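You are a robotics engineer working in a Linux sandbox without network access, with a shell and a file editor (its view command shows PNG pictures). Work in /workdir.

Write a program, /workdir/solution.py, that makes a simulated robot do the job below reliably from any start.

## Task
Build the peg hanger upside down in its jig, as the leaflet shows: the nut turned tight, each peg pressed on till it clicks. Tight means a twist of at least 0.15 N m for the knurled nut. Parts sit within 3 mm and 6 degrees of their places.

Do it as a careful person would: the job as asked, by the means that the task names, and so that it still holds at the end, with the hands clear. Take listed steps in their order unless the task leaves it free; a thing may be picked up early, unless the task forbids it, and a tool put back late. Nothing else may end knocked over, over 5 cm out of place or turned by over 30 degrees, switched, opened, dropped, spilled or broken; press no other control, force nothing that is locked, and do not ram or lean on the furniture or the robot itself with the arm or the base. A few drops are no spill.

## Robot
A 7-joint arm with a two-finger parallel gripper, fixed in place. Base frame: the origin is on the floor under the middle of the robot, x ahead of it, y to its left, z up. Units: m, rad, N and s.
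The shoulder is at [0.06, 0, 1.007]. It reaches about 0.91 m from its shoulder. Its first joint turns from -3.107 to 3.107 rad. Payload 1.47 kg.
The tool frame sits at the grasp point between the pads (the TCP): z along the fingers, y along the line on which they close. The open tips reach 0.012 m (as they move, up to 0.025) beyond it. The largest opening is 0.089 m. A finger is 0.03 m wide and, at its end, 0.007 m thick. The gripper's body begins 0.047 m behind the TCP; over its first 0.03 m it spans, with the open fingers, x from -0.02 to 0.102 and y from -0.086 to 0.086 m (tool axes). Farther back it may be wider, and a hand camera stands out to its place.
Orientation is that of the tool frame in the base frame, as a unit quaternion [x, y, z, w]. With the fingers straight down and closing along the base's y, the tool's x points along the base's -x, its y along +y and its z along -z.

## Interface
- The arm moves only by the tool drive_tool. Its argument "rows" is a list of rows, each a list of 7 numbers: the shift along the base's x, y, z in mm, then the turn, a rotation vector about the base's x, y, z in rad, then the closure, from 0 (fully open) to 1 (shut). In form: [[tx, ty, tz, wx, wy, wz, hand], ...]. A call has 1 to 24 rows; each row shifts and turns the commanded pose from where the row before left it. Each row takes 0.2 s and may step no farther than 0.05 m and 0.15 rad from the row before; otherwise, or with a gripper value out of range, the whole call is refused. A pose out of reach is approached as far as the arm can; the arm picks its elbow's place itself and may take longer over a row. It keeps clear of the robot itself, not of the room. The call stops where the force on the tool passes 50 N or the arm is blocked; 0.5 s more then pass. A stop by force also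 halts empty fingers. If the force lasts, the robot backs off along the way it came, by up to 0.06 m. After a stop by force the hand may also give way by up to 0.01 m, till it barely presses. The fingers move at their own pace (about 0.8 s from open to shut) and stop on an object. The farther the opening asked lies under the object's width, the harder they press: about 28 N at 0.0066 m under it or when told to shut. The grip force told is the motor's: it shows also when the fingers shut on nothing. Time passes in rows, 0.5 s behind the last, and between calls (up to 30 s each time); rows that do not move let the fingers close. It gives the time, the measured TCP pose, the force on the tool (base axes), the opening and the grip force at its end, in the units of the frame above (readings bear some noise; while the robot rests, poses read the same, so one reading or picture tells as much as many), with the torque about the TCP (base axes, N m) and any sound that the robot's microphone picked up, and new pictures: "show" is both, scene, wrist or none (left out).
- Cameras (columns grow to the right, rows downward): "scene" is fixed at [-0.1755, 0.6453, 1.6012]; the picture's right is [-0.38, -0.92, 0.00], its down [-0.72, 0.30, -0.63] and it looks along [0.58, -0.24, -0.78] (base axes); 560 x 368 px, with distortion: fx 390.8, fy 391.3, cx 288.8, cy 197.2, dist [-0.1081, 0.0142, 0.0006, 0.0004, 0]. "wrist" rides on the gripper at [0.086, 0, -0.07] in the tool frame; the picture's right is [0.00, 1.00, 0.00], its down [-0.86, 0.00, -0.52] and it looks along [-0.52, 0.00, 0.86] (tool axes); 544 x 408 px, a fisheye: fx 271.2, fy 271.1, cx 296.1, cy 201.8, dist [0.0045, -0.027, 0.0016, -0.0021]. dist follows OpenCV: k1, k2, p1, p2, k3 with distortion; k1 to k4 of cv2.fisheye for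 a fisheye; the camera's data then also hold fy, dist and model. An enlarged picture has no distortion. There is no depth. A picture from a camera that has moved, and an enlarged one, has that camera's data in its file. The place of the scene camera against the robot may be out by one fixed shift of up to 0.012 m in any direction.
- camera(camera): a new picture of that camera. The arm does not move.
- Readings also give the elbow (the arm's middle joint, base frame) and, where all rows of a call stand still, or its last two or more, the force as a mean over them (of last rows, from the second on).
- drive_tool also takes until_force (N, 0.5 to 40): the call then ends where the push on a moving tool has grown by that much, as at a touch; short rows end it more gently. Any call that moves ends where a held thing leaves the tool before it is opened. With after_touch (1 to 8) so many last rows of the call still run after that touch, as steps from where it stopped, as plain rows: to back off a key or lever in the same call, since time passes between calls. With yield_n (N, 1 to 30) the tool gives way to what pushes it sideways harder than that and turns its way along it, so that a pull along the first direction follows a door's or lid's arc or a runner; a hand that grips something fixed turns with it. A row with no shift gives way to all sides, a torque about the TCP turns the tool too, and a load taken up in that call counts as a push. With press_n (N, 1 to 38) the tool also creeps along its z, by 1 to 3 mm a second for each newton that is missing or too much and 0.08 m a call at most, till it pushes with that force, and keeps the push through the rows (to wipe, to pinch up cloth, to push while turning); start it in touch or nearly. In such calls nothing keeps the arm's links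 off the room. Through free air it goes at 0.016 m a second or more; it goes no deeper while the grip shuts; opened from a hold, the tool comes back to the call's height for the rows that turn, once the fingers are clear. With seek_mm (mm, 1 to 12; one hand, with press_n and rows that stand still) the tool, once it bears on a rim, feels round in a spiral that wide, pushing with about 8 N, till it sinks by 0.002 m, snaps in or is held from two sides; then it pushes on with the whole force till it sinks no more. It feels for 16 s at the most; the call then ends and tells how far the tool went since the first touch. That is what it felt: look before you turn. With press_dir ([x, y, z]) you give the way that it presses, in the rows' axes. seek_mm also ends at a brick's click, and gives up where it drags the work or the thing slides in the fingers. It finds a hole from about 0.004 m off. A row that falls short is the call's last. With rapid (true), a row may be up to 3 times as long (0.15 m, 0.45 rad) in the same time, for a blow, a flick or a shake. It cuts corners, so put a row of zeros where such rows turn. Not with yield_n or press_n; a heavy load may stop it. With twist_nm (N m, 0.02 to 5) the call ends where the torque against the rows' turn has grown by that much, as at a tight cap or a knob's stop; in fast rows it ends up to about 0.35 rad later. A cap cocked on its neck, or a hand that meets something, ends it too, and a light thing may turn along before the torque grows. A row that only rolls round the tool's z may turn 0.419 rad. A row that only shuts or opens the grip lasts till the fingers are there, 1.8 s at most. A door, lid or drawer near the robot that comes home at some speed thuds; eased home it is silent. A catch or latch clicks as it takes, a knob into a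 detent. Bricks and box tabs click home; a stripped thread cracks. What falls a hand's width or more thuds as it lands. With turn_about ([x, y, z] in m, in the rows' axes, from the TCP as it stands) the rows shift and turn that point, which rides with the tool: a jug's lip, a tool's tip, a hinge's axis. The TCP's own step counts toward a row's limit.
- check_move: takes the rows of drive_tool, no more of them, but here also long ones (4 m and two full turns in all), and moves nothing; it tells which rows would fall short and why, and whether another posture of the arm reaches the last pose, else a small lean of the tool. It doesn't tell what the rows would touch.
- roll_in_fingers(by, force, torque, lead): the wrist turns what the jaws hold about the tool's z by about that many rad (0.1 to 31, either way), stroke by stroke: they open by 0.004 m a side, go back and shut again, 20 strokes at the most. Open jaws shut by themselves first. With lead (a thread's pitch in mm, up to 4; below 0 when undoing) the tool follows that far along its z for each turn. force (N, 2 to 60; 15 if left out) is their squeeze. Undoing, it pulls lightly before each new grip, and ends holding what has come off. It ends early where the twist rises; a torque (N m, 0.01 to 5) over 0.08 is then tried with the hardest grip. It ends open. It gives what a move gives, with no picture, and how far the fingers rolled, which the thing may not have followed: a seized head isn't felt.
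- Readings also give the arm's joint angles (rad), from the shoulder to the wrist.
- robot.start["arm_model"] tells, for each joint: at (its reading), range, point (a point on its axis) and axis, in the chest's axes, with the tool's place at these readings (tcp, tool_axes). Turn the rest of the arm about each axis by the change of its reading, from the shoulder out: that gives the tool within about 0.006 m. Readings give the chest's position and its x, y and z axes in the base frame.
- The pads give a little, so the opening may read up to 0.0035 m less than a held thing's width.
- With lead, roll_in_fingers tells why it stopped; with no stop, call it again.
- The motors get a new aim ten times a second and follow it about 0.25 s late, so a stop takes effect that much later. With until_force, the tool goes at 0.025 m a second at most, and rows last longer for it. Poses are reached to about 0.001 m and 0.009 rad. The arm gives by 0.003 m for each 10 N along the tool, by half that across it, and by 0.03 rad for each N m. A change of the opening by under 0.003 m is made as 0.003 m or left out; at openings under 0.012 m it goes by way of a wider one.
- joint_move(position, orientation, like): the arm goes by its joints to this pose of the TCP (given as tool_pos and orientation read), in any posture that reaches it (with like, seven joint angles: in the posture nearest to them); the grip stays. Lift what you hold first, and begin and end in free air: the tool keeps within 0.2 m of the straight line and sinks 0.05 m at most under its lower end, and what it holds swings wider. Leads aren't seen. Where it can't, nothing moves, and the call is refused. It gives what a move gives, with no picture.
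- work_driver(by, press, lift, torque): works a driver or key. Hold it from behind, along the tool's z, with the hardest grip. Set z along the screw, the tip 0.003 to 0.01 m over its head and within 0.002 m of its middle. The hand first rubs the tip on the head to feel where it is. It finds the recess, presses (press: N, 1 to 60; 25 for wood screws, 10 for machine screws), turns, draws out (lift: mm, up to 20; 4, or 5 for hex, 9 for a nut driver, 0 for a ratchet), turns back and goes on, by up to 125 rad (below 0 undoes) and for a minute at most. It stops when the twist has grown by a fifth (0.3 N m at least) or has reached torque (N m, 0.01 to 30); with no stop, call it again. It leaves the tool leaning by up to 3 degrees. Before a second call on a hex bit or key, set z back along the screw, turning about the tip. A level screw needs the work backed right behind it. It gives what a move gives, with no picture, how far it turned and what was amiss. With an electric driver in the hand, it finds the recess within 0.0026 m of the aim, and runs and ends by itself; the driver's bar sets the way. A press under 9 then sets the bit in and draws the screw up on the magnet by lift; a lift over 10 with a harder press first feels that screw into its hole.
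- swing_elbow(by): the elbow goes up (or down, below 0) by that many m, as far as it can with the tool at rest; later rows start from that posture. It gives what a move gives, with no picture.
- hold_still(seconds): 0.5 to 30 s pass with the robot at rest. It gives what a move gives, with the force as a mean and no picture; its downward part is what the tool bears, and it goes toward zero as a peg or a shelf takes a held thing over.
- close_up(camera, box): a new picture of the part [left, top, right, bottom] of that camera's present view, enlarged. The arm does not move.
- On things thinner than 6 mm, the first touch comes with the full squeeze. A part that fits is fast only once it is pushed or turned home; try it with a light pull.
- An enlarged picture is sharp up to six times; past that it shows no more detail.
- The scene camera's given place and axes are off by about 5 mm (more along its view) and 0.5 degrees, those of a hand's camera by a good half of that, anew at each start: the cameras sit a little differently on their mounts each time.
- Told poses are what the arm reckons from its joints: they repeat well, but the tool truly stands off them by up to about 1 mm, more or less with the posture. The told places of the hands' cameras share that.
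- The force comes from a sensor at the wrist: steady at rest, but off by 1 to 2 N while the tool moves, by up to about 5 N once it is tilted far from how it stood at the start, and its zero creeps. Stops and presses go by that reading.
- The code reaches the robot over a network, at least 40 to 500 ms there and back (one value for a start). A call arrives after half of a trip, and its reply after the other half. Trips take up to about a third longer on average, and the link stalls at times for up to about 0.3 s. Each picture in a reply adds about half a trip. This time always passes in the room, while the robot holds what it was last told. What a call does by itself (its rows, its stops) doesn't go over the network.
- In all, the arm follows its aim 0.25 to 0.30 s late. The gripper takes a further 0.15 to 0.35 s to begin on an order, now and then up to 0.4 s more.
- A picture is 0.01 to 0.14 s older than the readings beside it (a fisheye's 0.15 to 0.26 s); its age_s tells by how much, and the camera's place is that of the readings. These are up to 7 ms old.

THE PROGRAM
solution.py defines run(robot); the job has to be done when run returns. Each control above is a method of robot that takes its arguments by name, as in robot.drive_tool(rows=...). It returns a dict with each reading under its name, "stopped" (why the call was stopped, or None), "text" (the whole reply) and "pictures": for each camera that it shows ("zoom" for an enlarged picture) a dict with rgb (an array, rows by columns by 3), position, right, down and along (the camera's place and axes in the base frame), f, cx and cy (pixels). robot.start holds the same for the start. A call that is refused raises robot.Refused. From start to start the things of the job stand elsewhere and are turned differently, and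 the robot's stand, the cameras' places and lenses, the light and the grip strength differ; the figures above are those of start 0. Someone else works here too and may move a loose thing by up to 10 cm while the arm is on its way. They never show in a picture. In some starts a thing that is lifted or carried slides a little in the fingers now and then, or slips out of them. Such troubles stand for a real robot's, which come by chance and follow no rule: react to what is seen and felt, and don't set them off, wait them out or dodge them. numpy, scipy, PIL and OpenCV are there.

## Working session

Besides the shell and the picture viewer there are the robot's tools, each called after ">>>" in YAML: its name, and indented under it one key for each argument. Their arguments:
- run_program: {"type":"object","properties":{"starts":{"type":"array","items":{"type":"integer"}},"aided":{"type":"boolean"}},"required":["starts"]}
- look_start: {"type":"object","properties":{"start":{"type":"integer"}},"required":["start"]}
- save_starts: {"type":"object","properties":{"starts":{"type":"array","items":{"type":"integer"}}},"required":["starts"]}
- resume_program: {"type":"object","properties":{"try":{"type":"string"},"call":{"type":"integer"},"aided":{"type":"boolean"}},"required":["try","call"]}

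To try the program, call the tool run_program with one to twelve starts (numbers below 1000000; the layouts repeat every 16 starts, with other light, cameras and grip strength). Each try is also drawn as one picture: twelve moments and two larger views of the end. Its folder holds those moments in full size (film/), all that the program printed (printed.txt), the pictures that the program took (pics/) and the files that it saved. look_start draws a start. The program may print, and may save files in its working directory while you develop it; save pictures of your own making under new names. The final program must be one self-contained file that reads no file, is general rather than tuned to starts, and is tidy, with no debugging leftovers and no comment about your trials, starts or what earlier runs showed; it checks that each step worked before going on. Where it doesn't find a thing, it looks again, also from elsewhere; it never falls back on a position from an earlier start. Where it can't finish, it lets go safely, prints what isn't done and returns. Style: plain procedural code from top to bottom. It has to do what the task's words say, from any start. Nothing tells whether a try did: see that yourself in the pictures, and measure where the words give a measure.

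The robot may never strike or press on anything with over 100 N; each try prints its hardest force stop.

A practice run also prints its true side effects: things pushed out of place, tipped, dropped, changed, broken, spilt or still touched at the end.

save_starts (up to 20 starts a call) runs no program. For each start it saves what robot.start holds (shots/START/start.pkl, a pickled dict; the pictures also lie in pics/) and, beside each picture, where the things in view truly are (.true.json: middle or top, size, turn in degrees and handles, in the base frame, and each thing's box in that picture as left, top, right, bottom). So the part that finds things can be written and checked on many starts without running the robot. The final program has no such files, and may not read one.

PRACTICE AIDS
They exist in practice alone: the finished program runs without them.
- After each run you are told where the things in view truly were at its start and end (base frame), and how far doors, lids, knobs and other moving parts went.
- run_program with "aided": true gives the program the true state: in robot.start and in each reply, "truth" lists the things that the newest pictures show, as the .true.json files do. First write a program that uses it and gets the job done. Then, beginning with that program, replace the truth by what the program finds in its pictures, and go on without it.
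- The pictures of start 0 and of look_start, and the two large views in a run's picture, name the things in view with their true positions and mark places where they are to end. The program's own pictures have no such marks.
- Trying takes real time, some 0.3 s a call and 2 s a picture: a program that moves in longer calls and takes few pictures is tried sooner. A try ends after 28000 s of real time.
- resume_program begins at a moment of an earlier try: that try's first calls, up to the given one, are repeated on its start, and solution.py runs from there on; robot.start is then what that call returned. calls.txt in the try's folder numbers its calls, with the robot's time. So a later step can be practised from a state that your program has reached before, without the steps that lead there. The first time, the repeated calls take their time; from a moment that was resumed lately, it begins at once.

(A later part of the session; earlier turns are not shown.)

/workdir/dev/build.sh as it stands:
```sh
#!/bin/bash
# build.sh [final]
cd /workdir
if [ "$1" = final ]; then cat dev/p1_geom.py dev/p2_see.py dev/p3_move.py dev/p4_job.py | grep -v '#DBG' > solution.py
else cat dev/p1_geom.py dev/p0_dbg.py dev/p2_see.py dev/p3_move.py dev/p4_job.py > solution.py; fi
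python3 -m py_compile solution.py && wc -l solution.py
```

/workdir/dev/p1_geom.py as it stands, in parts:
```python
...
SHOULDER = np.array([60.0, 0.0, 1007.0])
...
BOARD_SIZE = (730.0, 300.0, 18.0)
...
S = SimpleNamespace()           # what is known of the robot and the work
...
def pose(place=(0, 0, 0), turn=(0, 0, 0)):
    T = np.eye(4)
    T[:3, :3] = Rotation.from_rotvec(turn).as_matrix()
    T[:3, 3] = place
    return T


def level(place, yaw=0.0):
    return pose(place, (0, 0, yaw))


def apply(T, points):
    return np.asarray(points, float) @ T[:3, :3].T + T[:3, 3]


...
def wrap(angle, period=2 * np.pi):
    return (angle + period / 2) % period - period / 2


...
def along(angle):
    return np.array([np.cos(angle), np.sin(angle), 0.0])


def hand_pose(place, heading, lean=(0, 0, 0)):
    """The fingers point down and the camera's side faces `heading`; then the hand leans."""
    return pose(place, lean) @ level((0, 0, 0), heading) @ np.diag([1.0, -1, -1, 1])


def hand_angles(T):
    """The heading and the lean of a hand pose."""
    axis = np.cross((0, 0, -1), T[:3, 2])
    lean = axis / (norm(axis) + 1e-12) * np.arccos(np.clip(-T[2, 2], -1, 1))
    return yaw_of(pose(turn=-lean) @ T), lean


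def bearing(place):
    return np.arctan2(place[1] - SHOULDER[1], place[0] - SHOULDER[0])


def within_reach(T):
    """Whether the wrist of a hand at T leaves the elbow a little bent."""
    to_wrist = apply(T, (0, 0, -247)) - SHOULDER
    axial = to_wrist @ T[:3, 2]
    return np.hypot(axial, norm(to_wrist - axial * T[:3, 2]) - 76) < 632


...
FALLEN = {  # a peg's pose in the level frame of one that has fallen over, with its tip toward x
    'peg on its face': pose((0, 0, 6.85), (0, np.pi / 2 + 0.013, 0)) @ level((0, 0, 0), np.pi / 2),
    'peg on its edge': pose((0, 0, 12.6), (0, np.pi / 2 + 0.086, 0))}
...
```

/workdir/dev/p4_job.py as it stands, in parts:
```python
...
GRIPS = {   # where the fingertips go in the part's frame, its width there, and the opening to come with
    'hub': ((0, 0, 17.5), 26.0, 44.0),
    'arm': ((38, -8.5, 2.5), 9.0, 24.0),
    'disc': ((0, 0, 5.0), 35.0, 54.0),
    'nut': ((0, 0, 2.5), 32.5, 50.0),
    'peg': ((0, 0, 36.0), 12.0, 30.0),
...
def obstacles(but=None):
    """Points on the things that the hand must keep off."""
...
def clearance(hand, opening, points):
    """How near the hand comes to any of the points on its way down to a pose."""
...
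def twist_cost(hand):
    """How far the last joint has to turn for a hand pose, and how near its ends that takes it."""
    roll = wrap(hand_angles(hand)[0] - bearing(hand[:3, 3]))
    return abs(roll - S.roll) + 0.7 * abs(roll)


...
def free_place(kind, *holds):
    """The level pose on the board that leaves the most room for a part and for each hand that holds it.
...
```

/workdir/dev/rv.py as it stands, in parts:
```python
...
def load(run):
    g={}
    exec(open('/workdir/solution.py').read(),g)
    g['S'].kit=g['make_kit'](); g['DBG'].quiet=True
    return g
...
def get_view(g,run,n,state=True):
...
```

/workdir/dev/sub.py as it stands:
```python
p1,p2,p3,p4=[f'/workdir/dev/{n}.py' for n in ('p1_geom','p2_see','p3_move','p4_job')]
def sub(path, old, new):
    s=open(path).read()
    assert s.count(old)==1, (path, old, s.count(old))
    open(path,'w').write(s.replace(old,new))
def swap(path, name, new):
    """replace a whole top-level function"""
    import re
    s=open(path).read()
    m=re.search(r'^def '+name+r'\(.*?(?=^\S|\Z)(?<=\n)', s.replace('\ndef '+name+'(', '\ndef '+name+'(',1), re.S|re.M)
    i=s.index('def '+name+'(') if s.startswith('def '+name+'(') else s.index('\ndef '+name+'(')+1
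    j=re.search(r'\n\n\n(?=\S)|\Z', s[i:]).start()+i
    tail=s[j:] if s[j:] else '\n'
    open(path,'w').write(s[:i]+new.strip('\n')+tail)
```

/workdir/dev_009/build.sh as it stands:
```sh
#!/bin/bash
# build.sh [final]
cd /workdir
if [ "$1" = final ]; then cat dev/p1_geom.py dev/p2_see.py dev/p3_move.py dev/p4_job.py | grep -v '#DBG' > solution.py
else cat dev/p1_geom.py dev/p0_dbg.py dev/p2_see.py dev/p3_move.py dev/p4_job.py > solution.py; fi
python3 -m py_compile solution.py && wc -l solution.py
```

View /workdir/pics/a.png

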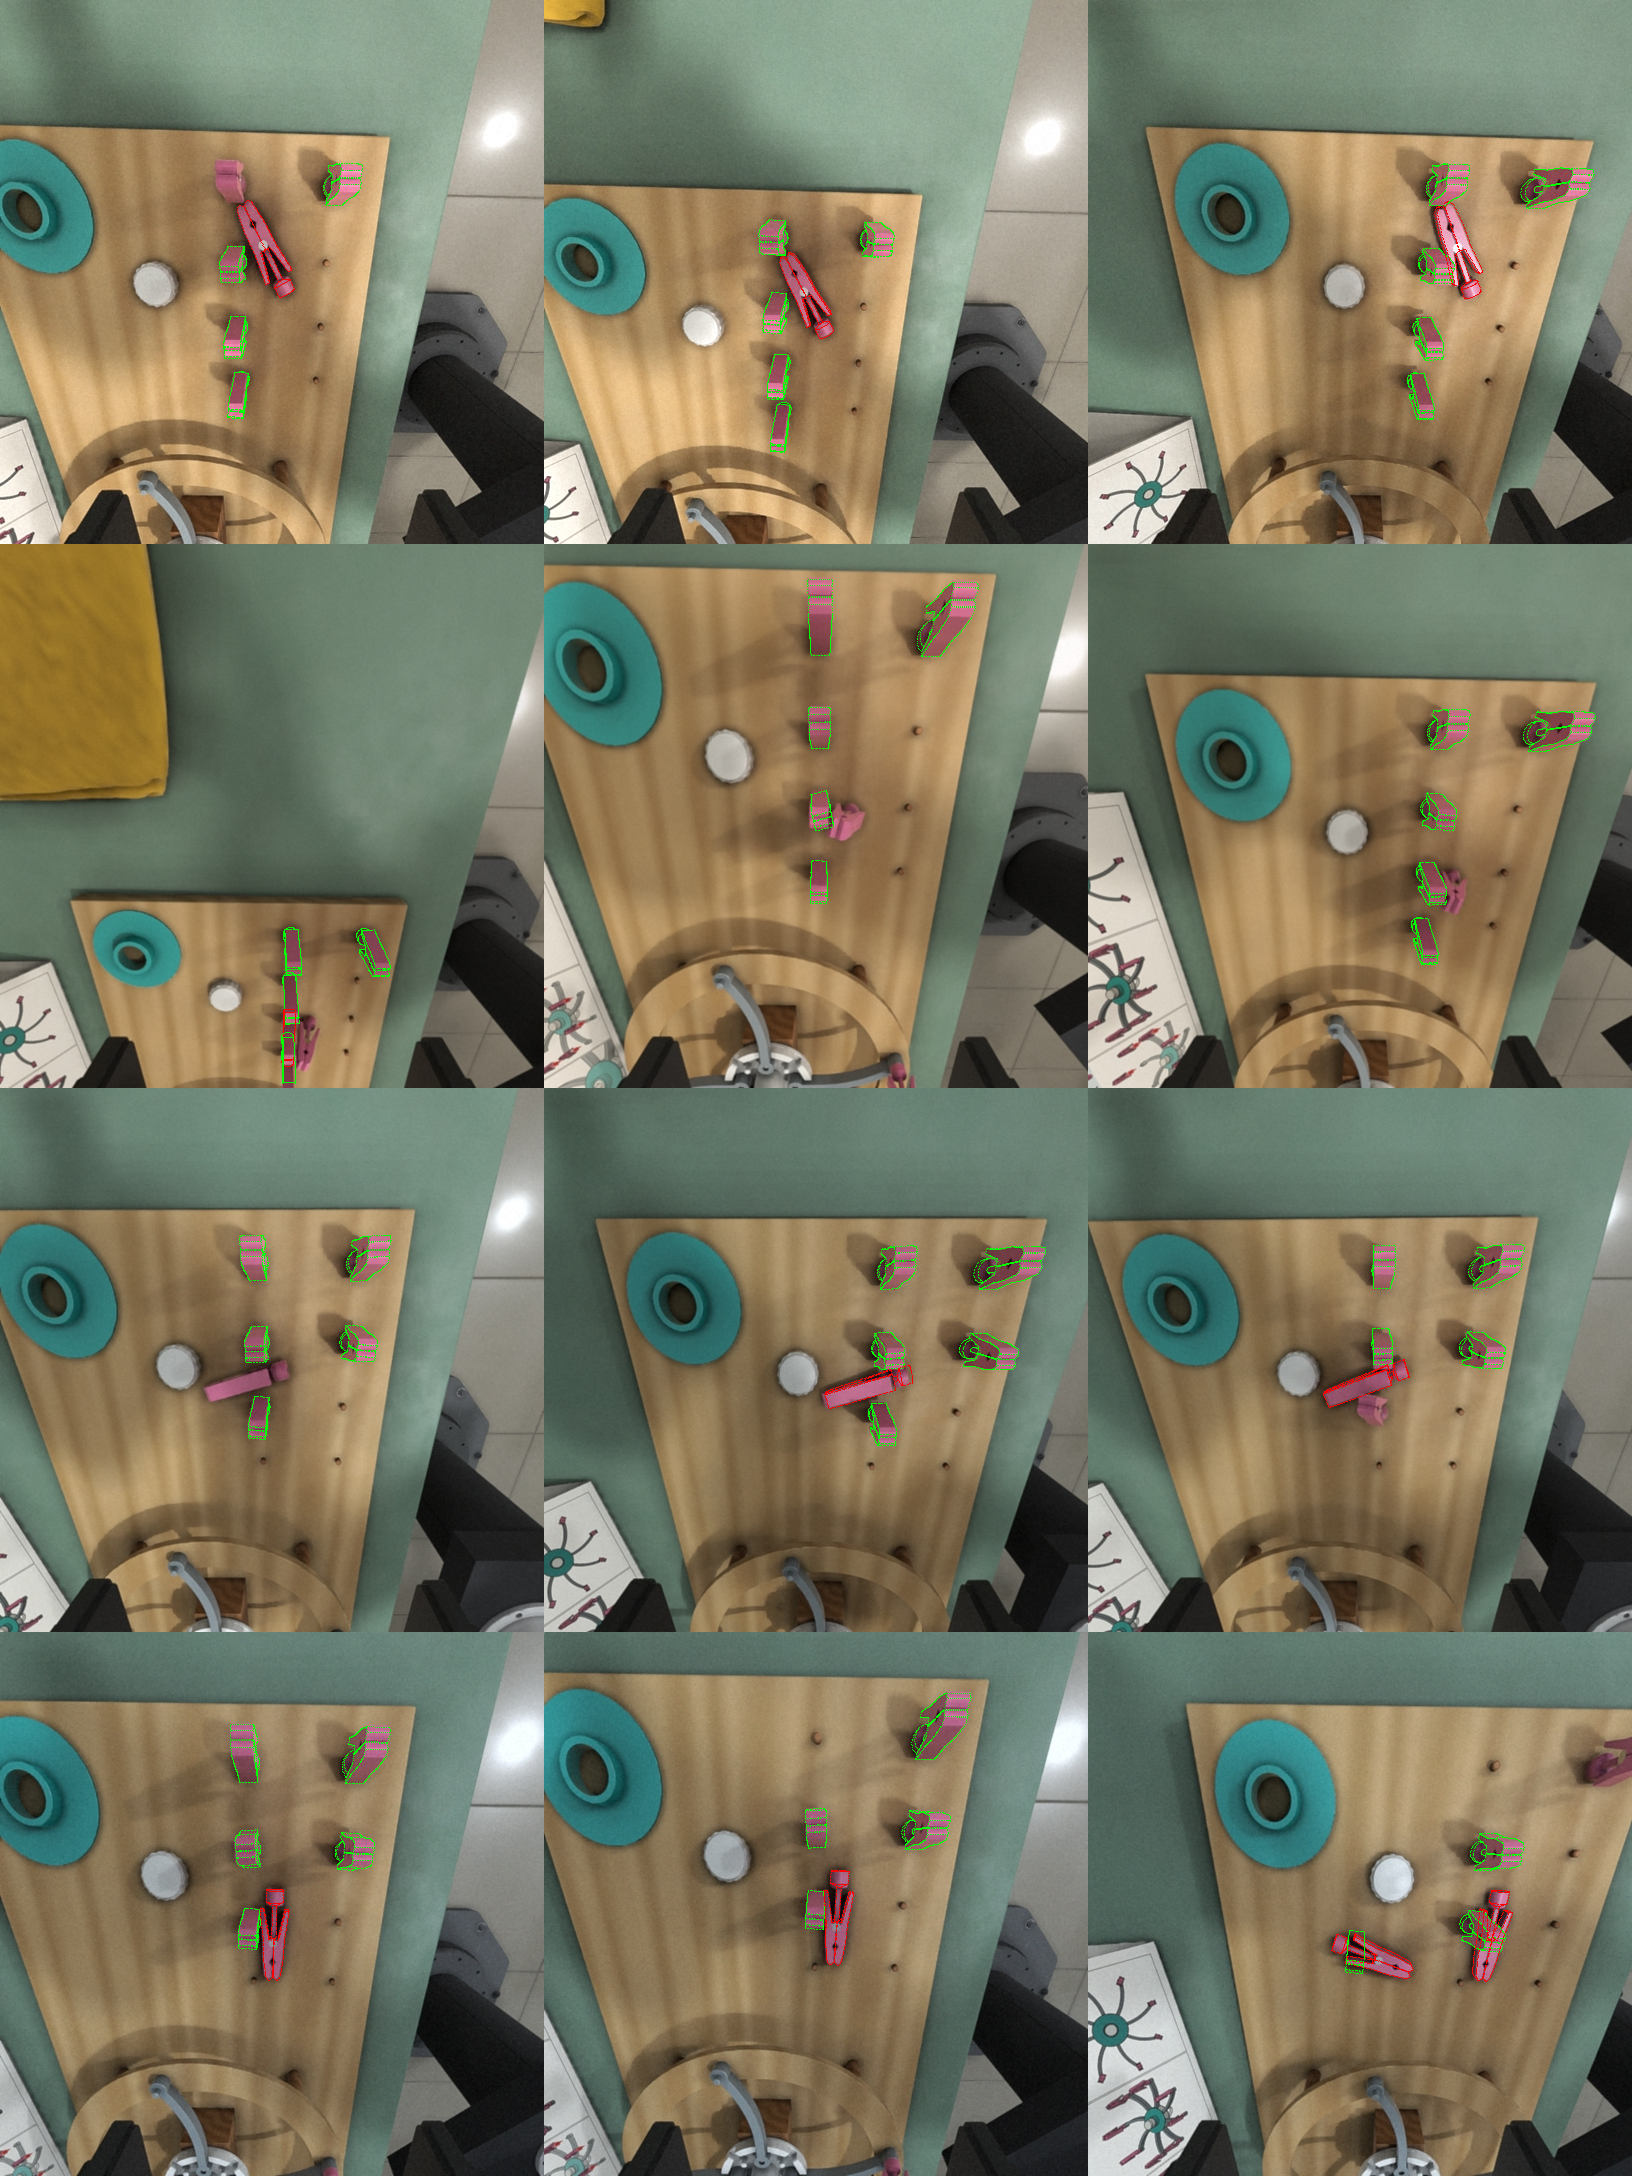

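```bash
cd /workdir && cat > dev/t_fp.py <<'EOF'
import sys; sys.path.insert(0,'/workdir/dev')
from rv import *
for run in ('010_start17','010_start20','010_start24','010_start30','010_start18','010_start23','010_start26','010_start27'):
    g=load(run); S=g['S']; g['DBG'].quiet=2
    n=len(glob.glob(f'/workdir/runs/{run}/dbg/v*.pkl'))-3
    v=get_view(g,run,n); globals().update({k:g[k] for k in ('pose','hand_pose','apply','inv','hand_angles','FALLEN','GRIPS','free_place','clearance','obstacles','bearing','within_reach','wrap','along','SHOULDER')})
    S.loose=[]
    form='peg on its face'
    slant=hand_pose(np.add(GRIPS[form][0],(-6,0,0)),np.pi,(0,.96,0))@pose((15,0,-25))
    def info(T,H): return (apply(inv(S.board),T[:3,3]).round()[:2],'roll',wrap(hand_angles(H)[0]-bearing(H[:3,3])).round(2),'room',clearance(H,50,obstacles()).round(),'r',np.hypot(*(H[:2,3]-(60,0))).round(),'wrist',np.linalg.norm(apply(H,(0,0,-247))-SHOULDER).round(),'out',(H[:3,2]@along(bearing(H[:3,3]))).round(2),within_reach(H))
    for head in (0,np.pi):
        held=inv(hand_pose((50,0,27),head))
        t=time.time(); T=free_place(form,held,inv(slant)); H=T@slant
        print(run,'lay  ',*info(T,H),round(time.time()-t,1))
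    held=inv(slant)@FALLEN[form]
    T=free_place('peg',held); H=T@inv(held)
    print(run,'stand',*info(T,H))
EOF
python3 dev/t_fp.py
```

```text
010_start17 lay   [-185.   40.] roll -1.84 room 64.0 r 577.0 wrist 665.0 out -0.22 True 0.6
010_start17 lay   [-188.   53.] roll -1.45 room 46.0 r 569.0 wrist 586.0 out 0.1 True 0.6
010_start17 stand [-220.   80.] roll 1.32 room 51.0 r 616.0 wrist 668.0 out -0.15 True
010_start20 lay   [-188.   53.] roll -1.58 room 48.0 r 652.0 wrist 688.0 out -0.01 True 0.6
010_start20 lay   [-223.   13.] roll -1.66 room 80.0 r 630.0 wrist 683.0 out -0.07 True 0.6
010_start20 stand [220.   0.] roll -1.19 room 15.0 r 611.0 wrist 678.0 out -0.22 True
010_start24 lay   [188.  93.] roll 1.61 room 24.0 r 519.0 wrist 569.0 out -0.03 True 0.6
010_start24 lay   [-230.  -15.] roll -1.49 room 69.0 r 452.0 wrist 486.0 out 0.07 True 0.6
010_start24 stand [-290.  -40.] roll -1.07 room 29.0 r 487.0 wrist 571.0 out -0.28 True
010_start30 lay   [-188.   13.] roll -1.57 room 60.0 r 424.0 wrist 476.0 out 0.0 True 0.6
010_start30 lay   [-223.   93.] roll -1.57 room 59.0 r 511.0 wrist 555.0 out -0.0 True 0.6
010_start30 stand [220.   0.] roll -1.67 room 19.0 r 496.0 wrist 502.0 out 0.06 True
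010_start18 lay   [-322.  -93.] roll 1.38 room 22.0 r 594.0 wrist 596.0 out 0.15 True 0.6
010_start18 lay   [223. -27.] roll 1.58 room 7.0 r 565.0 wrist 606.0 out -0.0 True 0.6
010_start18 stand [220.  -0.] roll -1.25 room 19.0 r 599.0 wrist 658.0 out -0.18 True
010_start23 lay   [188.  53.] roll 1.51 room 17.0 r 527.0 wrist 557.0 out 0.05 True 0.6
010_start23 lay   [-195.   65.] roll -1.34 room 18.0 r 579.0 wrist 573.0 out 0.19 True 0.6
010_start23 stand [-290.  -40.] roll -1.06 room 29.0 r 569.0 wrist 652.0 out -0.29 True
010_start26 lay   [188.  53.] roll 1.49 room 21.0 r 578.0 wrist 601.0 out 0.07 True 0.6
010_start26 lay   [-195.   65.] roll -1.29 room 18.0 r 620.0 wrist 600.0 out 0.23 True 0.6
010_start26 stand [220.  80.] roll -1.28 room 42.0 r 625.0 wrist 681.0 out -0.17 True
010_start27 lay   [188.  53.] roll 1.52 room 20.0 r 530.0 wrist 562.0 out 0.04 True 0.6
010_start27 lay   [-230.  -15.] roll -1.46 room 69.0 r 531.0 wrist 553.0 out 0.09 True 0.6
010_start27 stand [-290.  -40.] roll -1.05 room 29.0 r 566.0 wrist 650.0 out -0.29 True
```

```bash
cd /workdir && cat > /tmp/e4.py <<'EOF'
import sys; sys.path.insert(0,'/workdir/dev')
from sub import *
swap(p1,'within_reach','''
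def stretch(T):
    """How far the arm has to stretch, from shoulder to wrist, for a hand at T."""
    to_wrist = apply(T, (0, 0, -247)) - SHOULDER
    axial = to_wrist @ T[:3, 2]
    return np.hypot(axial, norm(to_wrist - axial * T[:3, 2]) - 76)


def within_reach(T):
    return stretch(T) < 632
''')
swap(p4,'free_place','''
def strain(hand):
    """How hard a hand pose is on the arm: turned far, stretched out, or leaning other than sideways."""
    inline = abs(hand[:3, 2] @ along(bearing(hand[:3, 3])))
    return 2 * twist_cost(hand) + 0.5 * max(0, stretch(hand @ pose((0, 0, -60))) - 530) + 70 * inline


def free_place(kind, *holds):
    """The level pose on the board that leaves the most room for a part and for each hand that holds it."""
    frame = [(u, v) for u in np.linspace(-1, 1, 40) for v in (-1, 1)]
    frame = np.vstack([frame, np.fliplr(frame)]) * (np.array(BOARD_SIZE[:2]) / 2 + 40)
    beyond = [apply(S.board, np.c_[frame, np.full(len(frame), z)]) for z in (0, 40, 80)]    # things may stand there
    points, model = np.vstack([obstacles(), *beyond]), S.kit[kind]

    def merit(T):
        hands = [T @ inv(held) for held in holds]
        room = min(norm(apply(T, model.on[::2])[:, None, :2] - points[:, :2], axis=2).min(),
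                   *(clearance(hand, 50, points) for hand in hands), 30)
        return room - 10 * max(0, 14 - room) - sum(map(strain, hands))

    spots = product((-290, -255, -220, 220, 255, 290), range(-100, 81, 30), np.arange(0, 6.2, np.pi / 8))
    return max((S.board @ level((u, v, 0), yaw) @ pose(-model.middle * (1, 1, 0)) for u, v, yaw in spots), key=merit)
''')
EOF
python3 /tmp/e4.py && dev/build.sh && python3 dev/t_fp.py
```

```text
1340 solution.py
010_start17 lay   [-188.    3.] roll -1.48 room 62.0 r 521.0 wrist 546.0 out 0.08 True 0.8
010_start17 lay   [-290.   25.] roll -0.4 room 66.0 r 526.0 wrist 357.0 out 0.76 True 0.9
010_start17 stand [-220.  -40.] roll 1.25 room 69.0 r 501.0 wrist 563.0 out -0.18 True
010_start20 lay   [-195.   15.] roll -1.22 room 41.0 r 598.0 wrist 566.0 out 0.28 True 0.9
010_start20 lay   [-255.   25.] roll -0.47 room 32.0 r 601.0 wrist 437.0 out 0.73 True 0.8
010_start20 stand [255.  50.] roll -2.76 room 31.0 r 641.0 wrist 510.0 out 0.54 True
010_start24 lay   [188.  93.] roll 1.61 room 24.0 r 519.0 wrist 569.0 out -0.03 True 0.9
010_start24 lay   [-290.   25.] roll -0.7 room 66.0 r 484.0 wrist 362.0 out 0.63 True 0.9
010_start24 stand [-290.  -40.] roll -1.07 room 29.0 r 487.0 wrist 571.0 out -0.28 True
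010_start30 lay   [-188.    3.] roll -1.58 room 64.0 r 415.0 wrist 469.0 out -0.01 True 0.8
010_start30 lay   [290.  85.] roll 0.71 room 41.0 r 565.0 wrist 438.0 out 0.62 True 0.8
010_start30 stand [-290.  -40.] roll -0.88 room 24.0 r 432.0 wrist 535.0 out -0.37 True
010_start18 lay   [-322.  -83.] roll 1.39 room 20.0 r 603.0 wrist 605.0 out 0.15 True 0.8
010_start18 lay   [-325.  -70.] roll 0.99 room 16.0 r 595.0 wrist 519.0 out 0.45 True 0.8
010_start18 stand [-220.   50.] roll 2.31 room 25.0 r 662.0 wrist 575.0 out 0.39 True
010_start23 lay   [188.  63.] roll 1.5 room 27.0 r 537.0 wrist 565.0 out 0.06 True 0.8
010_start23 lay   [-290.   25.] roll -0.69 room 66.0 r 566.0 wrist 436.0 out 0.63 True 0.8
010_start23 stand [220.  20.] roll -1.23 room 26.0 r 517.0 wrist 581.0 out -0.2 True
010_start26 lay   [188.  63.] roll 1.48 room 28.0 r 588.0 wrist 609.0 out 0.07 True 0.8
010_start26 lay   [-255.   25.] roll -0.58 room 33.0 r 582.0 wrist 434.0 out 0.69 True 0.9
010_start26 stand [220. -70.] roll -1.19 room 14.0 r 483.0 wrist 553.0 out -0.22 True
010_start27 lay   [188.  63.] roll 1.51 room 27.0 r 539.0 wrist 569.0 out 0.05 True 0.9
010_start27 lay   [-290.   25.] roll -0.68 room 65.0 r 562.0 wrist 431.0 out 0.64 True 0.8
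010_start27 stand [220.  20.] roll -1.22 room 27.0 r 520.0 wrist 585.0 out -0.2 True
```

```bash
cd /workdir && cat > /tmp/e5.py <<'EOF'
import sys; sys.path.insert(0,'/workdir/dev')
from sub import *
swap(p4,'strain','''
def strain(hand):
    """How hard a hand pose is on the arm: turned far, stretched out, or leaning other than sideways."""
    inline = hand[:3, 2] @ along(bearing(hand[:3, 3]))
    return 2 * twist_cost(hand) + 0.35 * max(0, stretch(hand @ pose((0, 0, -60))) - 540) + 250 * inline ** 2
''')
EOF
python3 /tmp/e5.py && dev/build.sh && python3 dev/t_fp.py
```

```text
1340 solution.py
010_start17 lay   [-188.    3.] roll -1.48 room 62.0 r 521.0 wrist 546.0 out 0.08 True 0.9
010_start17 lay   [-188.   63.] roll -1.44 room 43.0 r 579.0 wrist 594.0 out 0.1 True 0.9
010_start17 stand [-220.  -10.] roll 1.27 room 69.0 r 530.0 wrist 589.0 out -0.17 True
010_start20 lay   [-188.    3.] roll -1.61 room 64.0 r 606.0 wrist 651.0 out -0.03 True 0.8
010_start20 lay   [-242.   52.] roll -0.85 room 36.0 r 633.0 wrist 528.0 out 0.54 True 0.8
010_start20 stand [220. -70.] roll -1.14 room 14.0 r 547.0 wrist 620.0 out -0.24 True
010_start24 lay   [188.  93.] roll 1.61 room 24.0 r 519.0 wrist 569.0 out -0.03 True 0.8
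010_start24 lay   [-242.   52.] roll -1.01 room 40.0 r 492.0 wrist 428.0 out 0.43 True 0.8
010_start24 stand [-290.  -40.] roll -1.07 room 29.0 r 487.0 wrist 571.0 out -0.28 True
010_start30 lay   [-188.    3.] roll -1.58 room 64.0 r 415.0 wrist 469.0 out -0.01 True 0.9
010_start30 lay   [242.  52.] roll 1.1 room 17.0 r 526.0 wrist 476.0 out 0.37 True 0.9
010_start30 stand [-220.   80.] roll 1.24 room 51.0 r 507.0 wrist 571.0 out -0.19 True
010_start18 lay   [-322.  -83.] roll 1.39 room 20.0 r 603.0 wrist 605.0 out 0.15 True 0.8
010_start18 lay   [-325.  -70.] roll 0.99 room 16.0 r 595.0 wrist 519.0 out 0.45 True 0.8
010_start18 stand [220. -70.] roll -1.21 room 14.0 r 533.0 wrist 599.0 out -0.21 True
010_start23 lay   [188.  63.] roll 1.5 room 27.0 r 537.0 wrist 565.0 out 0.06 True 0.9
010_start23 lay   [-242.   82.] roll -0.98 room 44.0 r 599.0 wrist 520.0 out 0.45 True 0.8
010_start23 stand [220.  20.] roll -1.23 room 26.0 r 517.0 wrist 581.0 out -0.2 True
010_start26 lay   [188.  63.] roll 1.48 room 28.0 r 588.0 wrist 609.0 out 0.07 True 0.8
010_start26 lay   [-242.   52.] roll -0.95 room 39.0 r 613.0 wrist 528.0 out 0.47 True 0.9
010_start26 stand [220. -40.] roll -1.21 room 14.0 r 511.0 wrist 578.0 out -0.21 True
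010_start27 lay   [188.  63.] roll 1.51 room 27.0 r 539.0 wrist 569.0 out 0.05 True 0.8
010_start27 lay   [-242.   82.] roll -0.97 room 43.0 r 596.0 wrist 516.0 out 0.46 True 0.8
010_start27 stand [220.  20.] roll -1.22 room 27.0 r 520.0 wrist 585.0 out -0.2 True
```

```bash
cd /workdir && grep -n "^SHORT" solution.py && rm -rf dev_012 && cp -r dev dev_012
```

```text
285:SHORT = False
```

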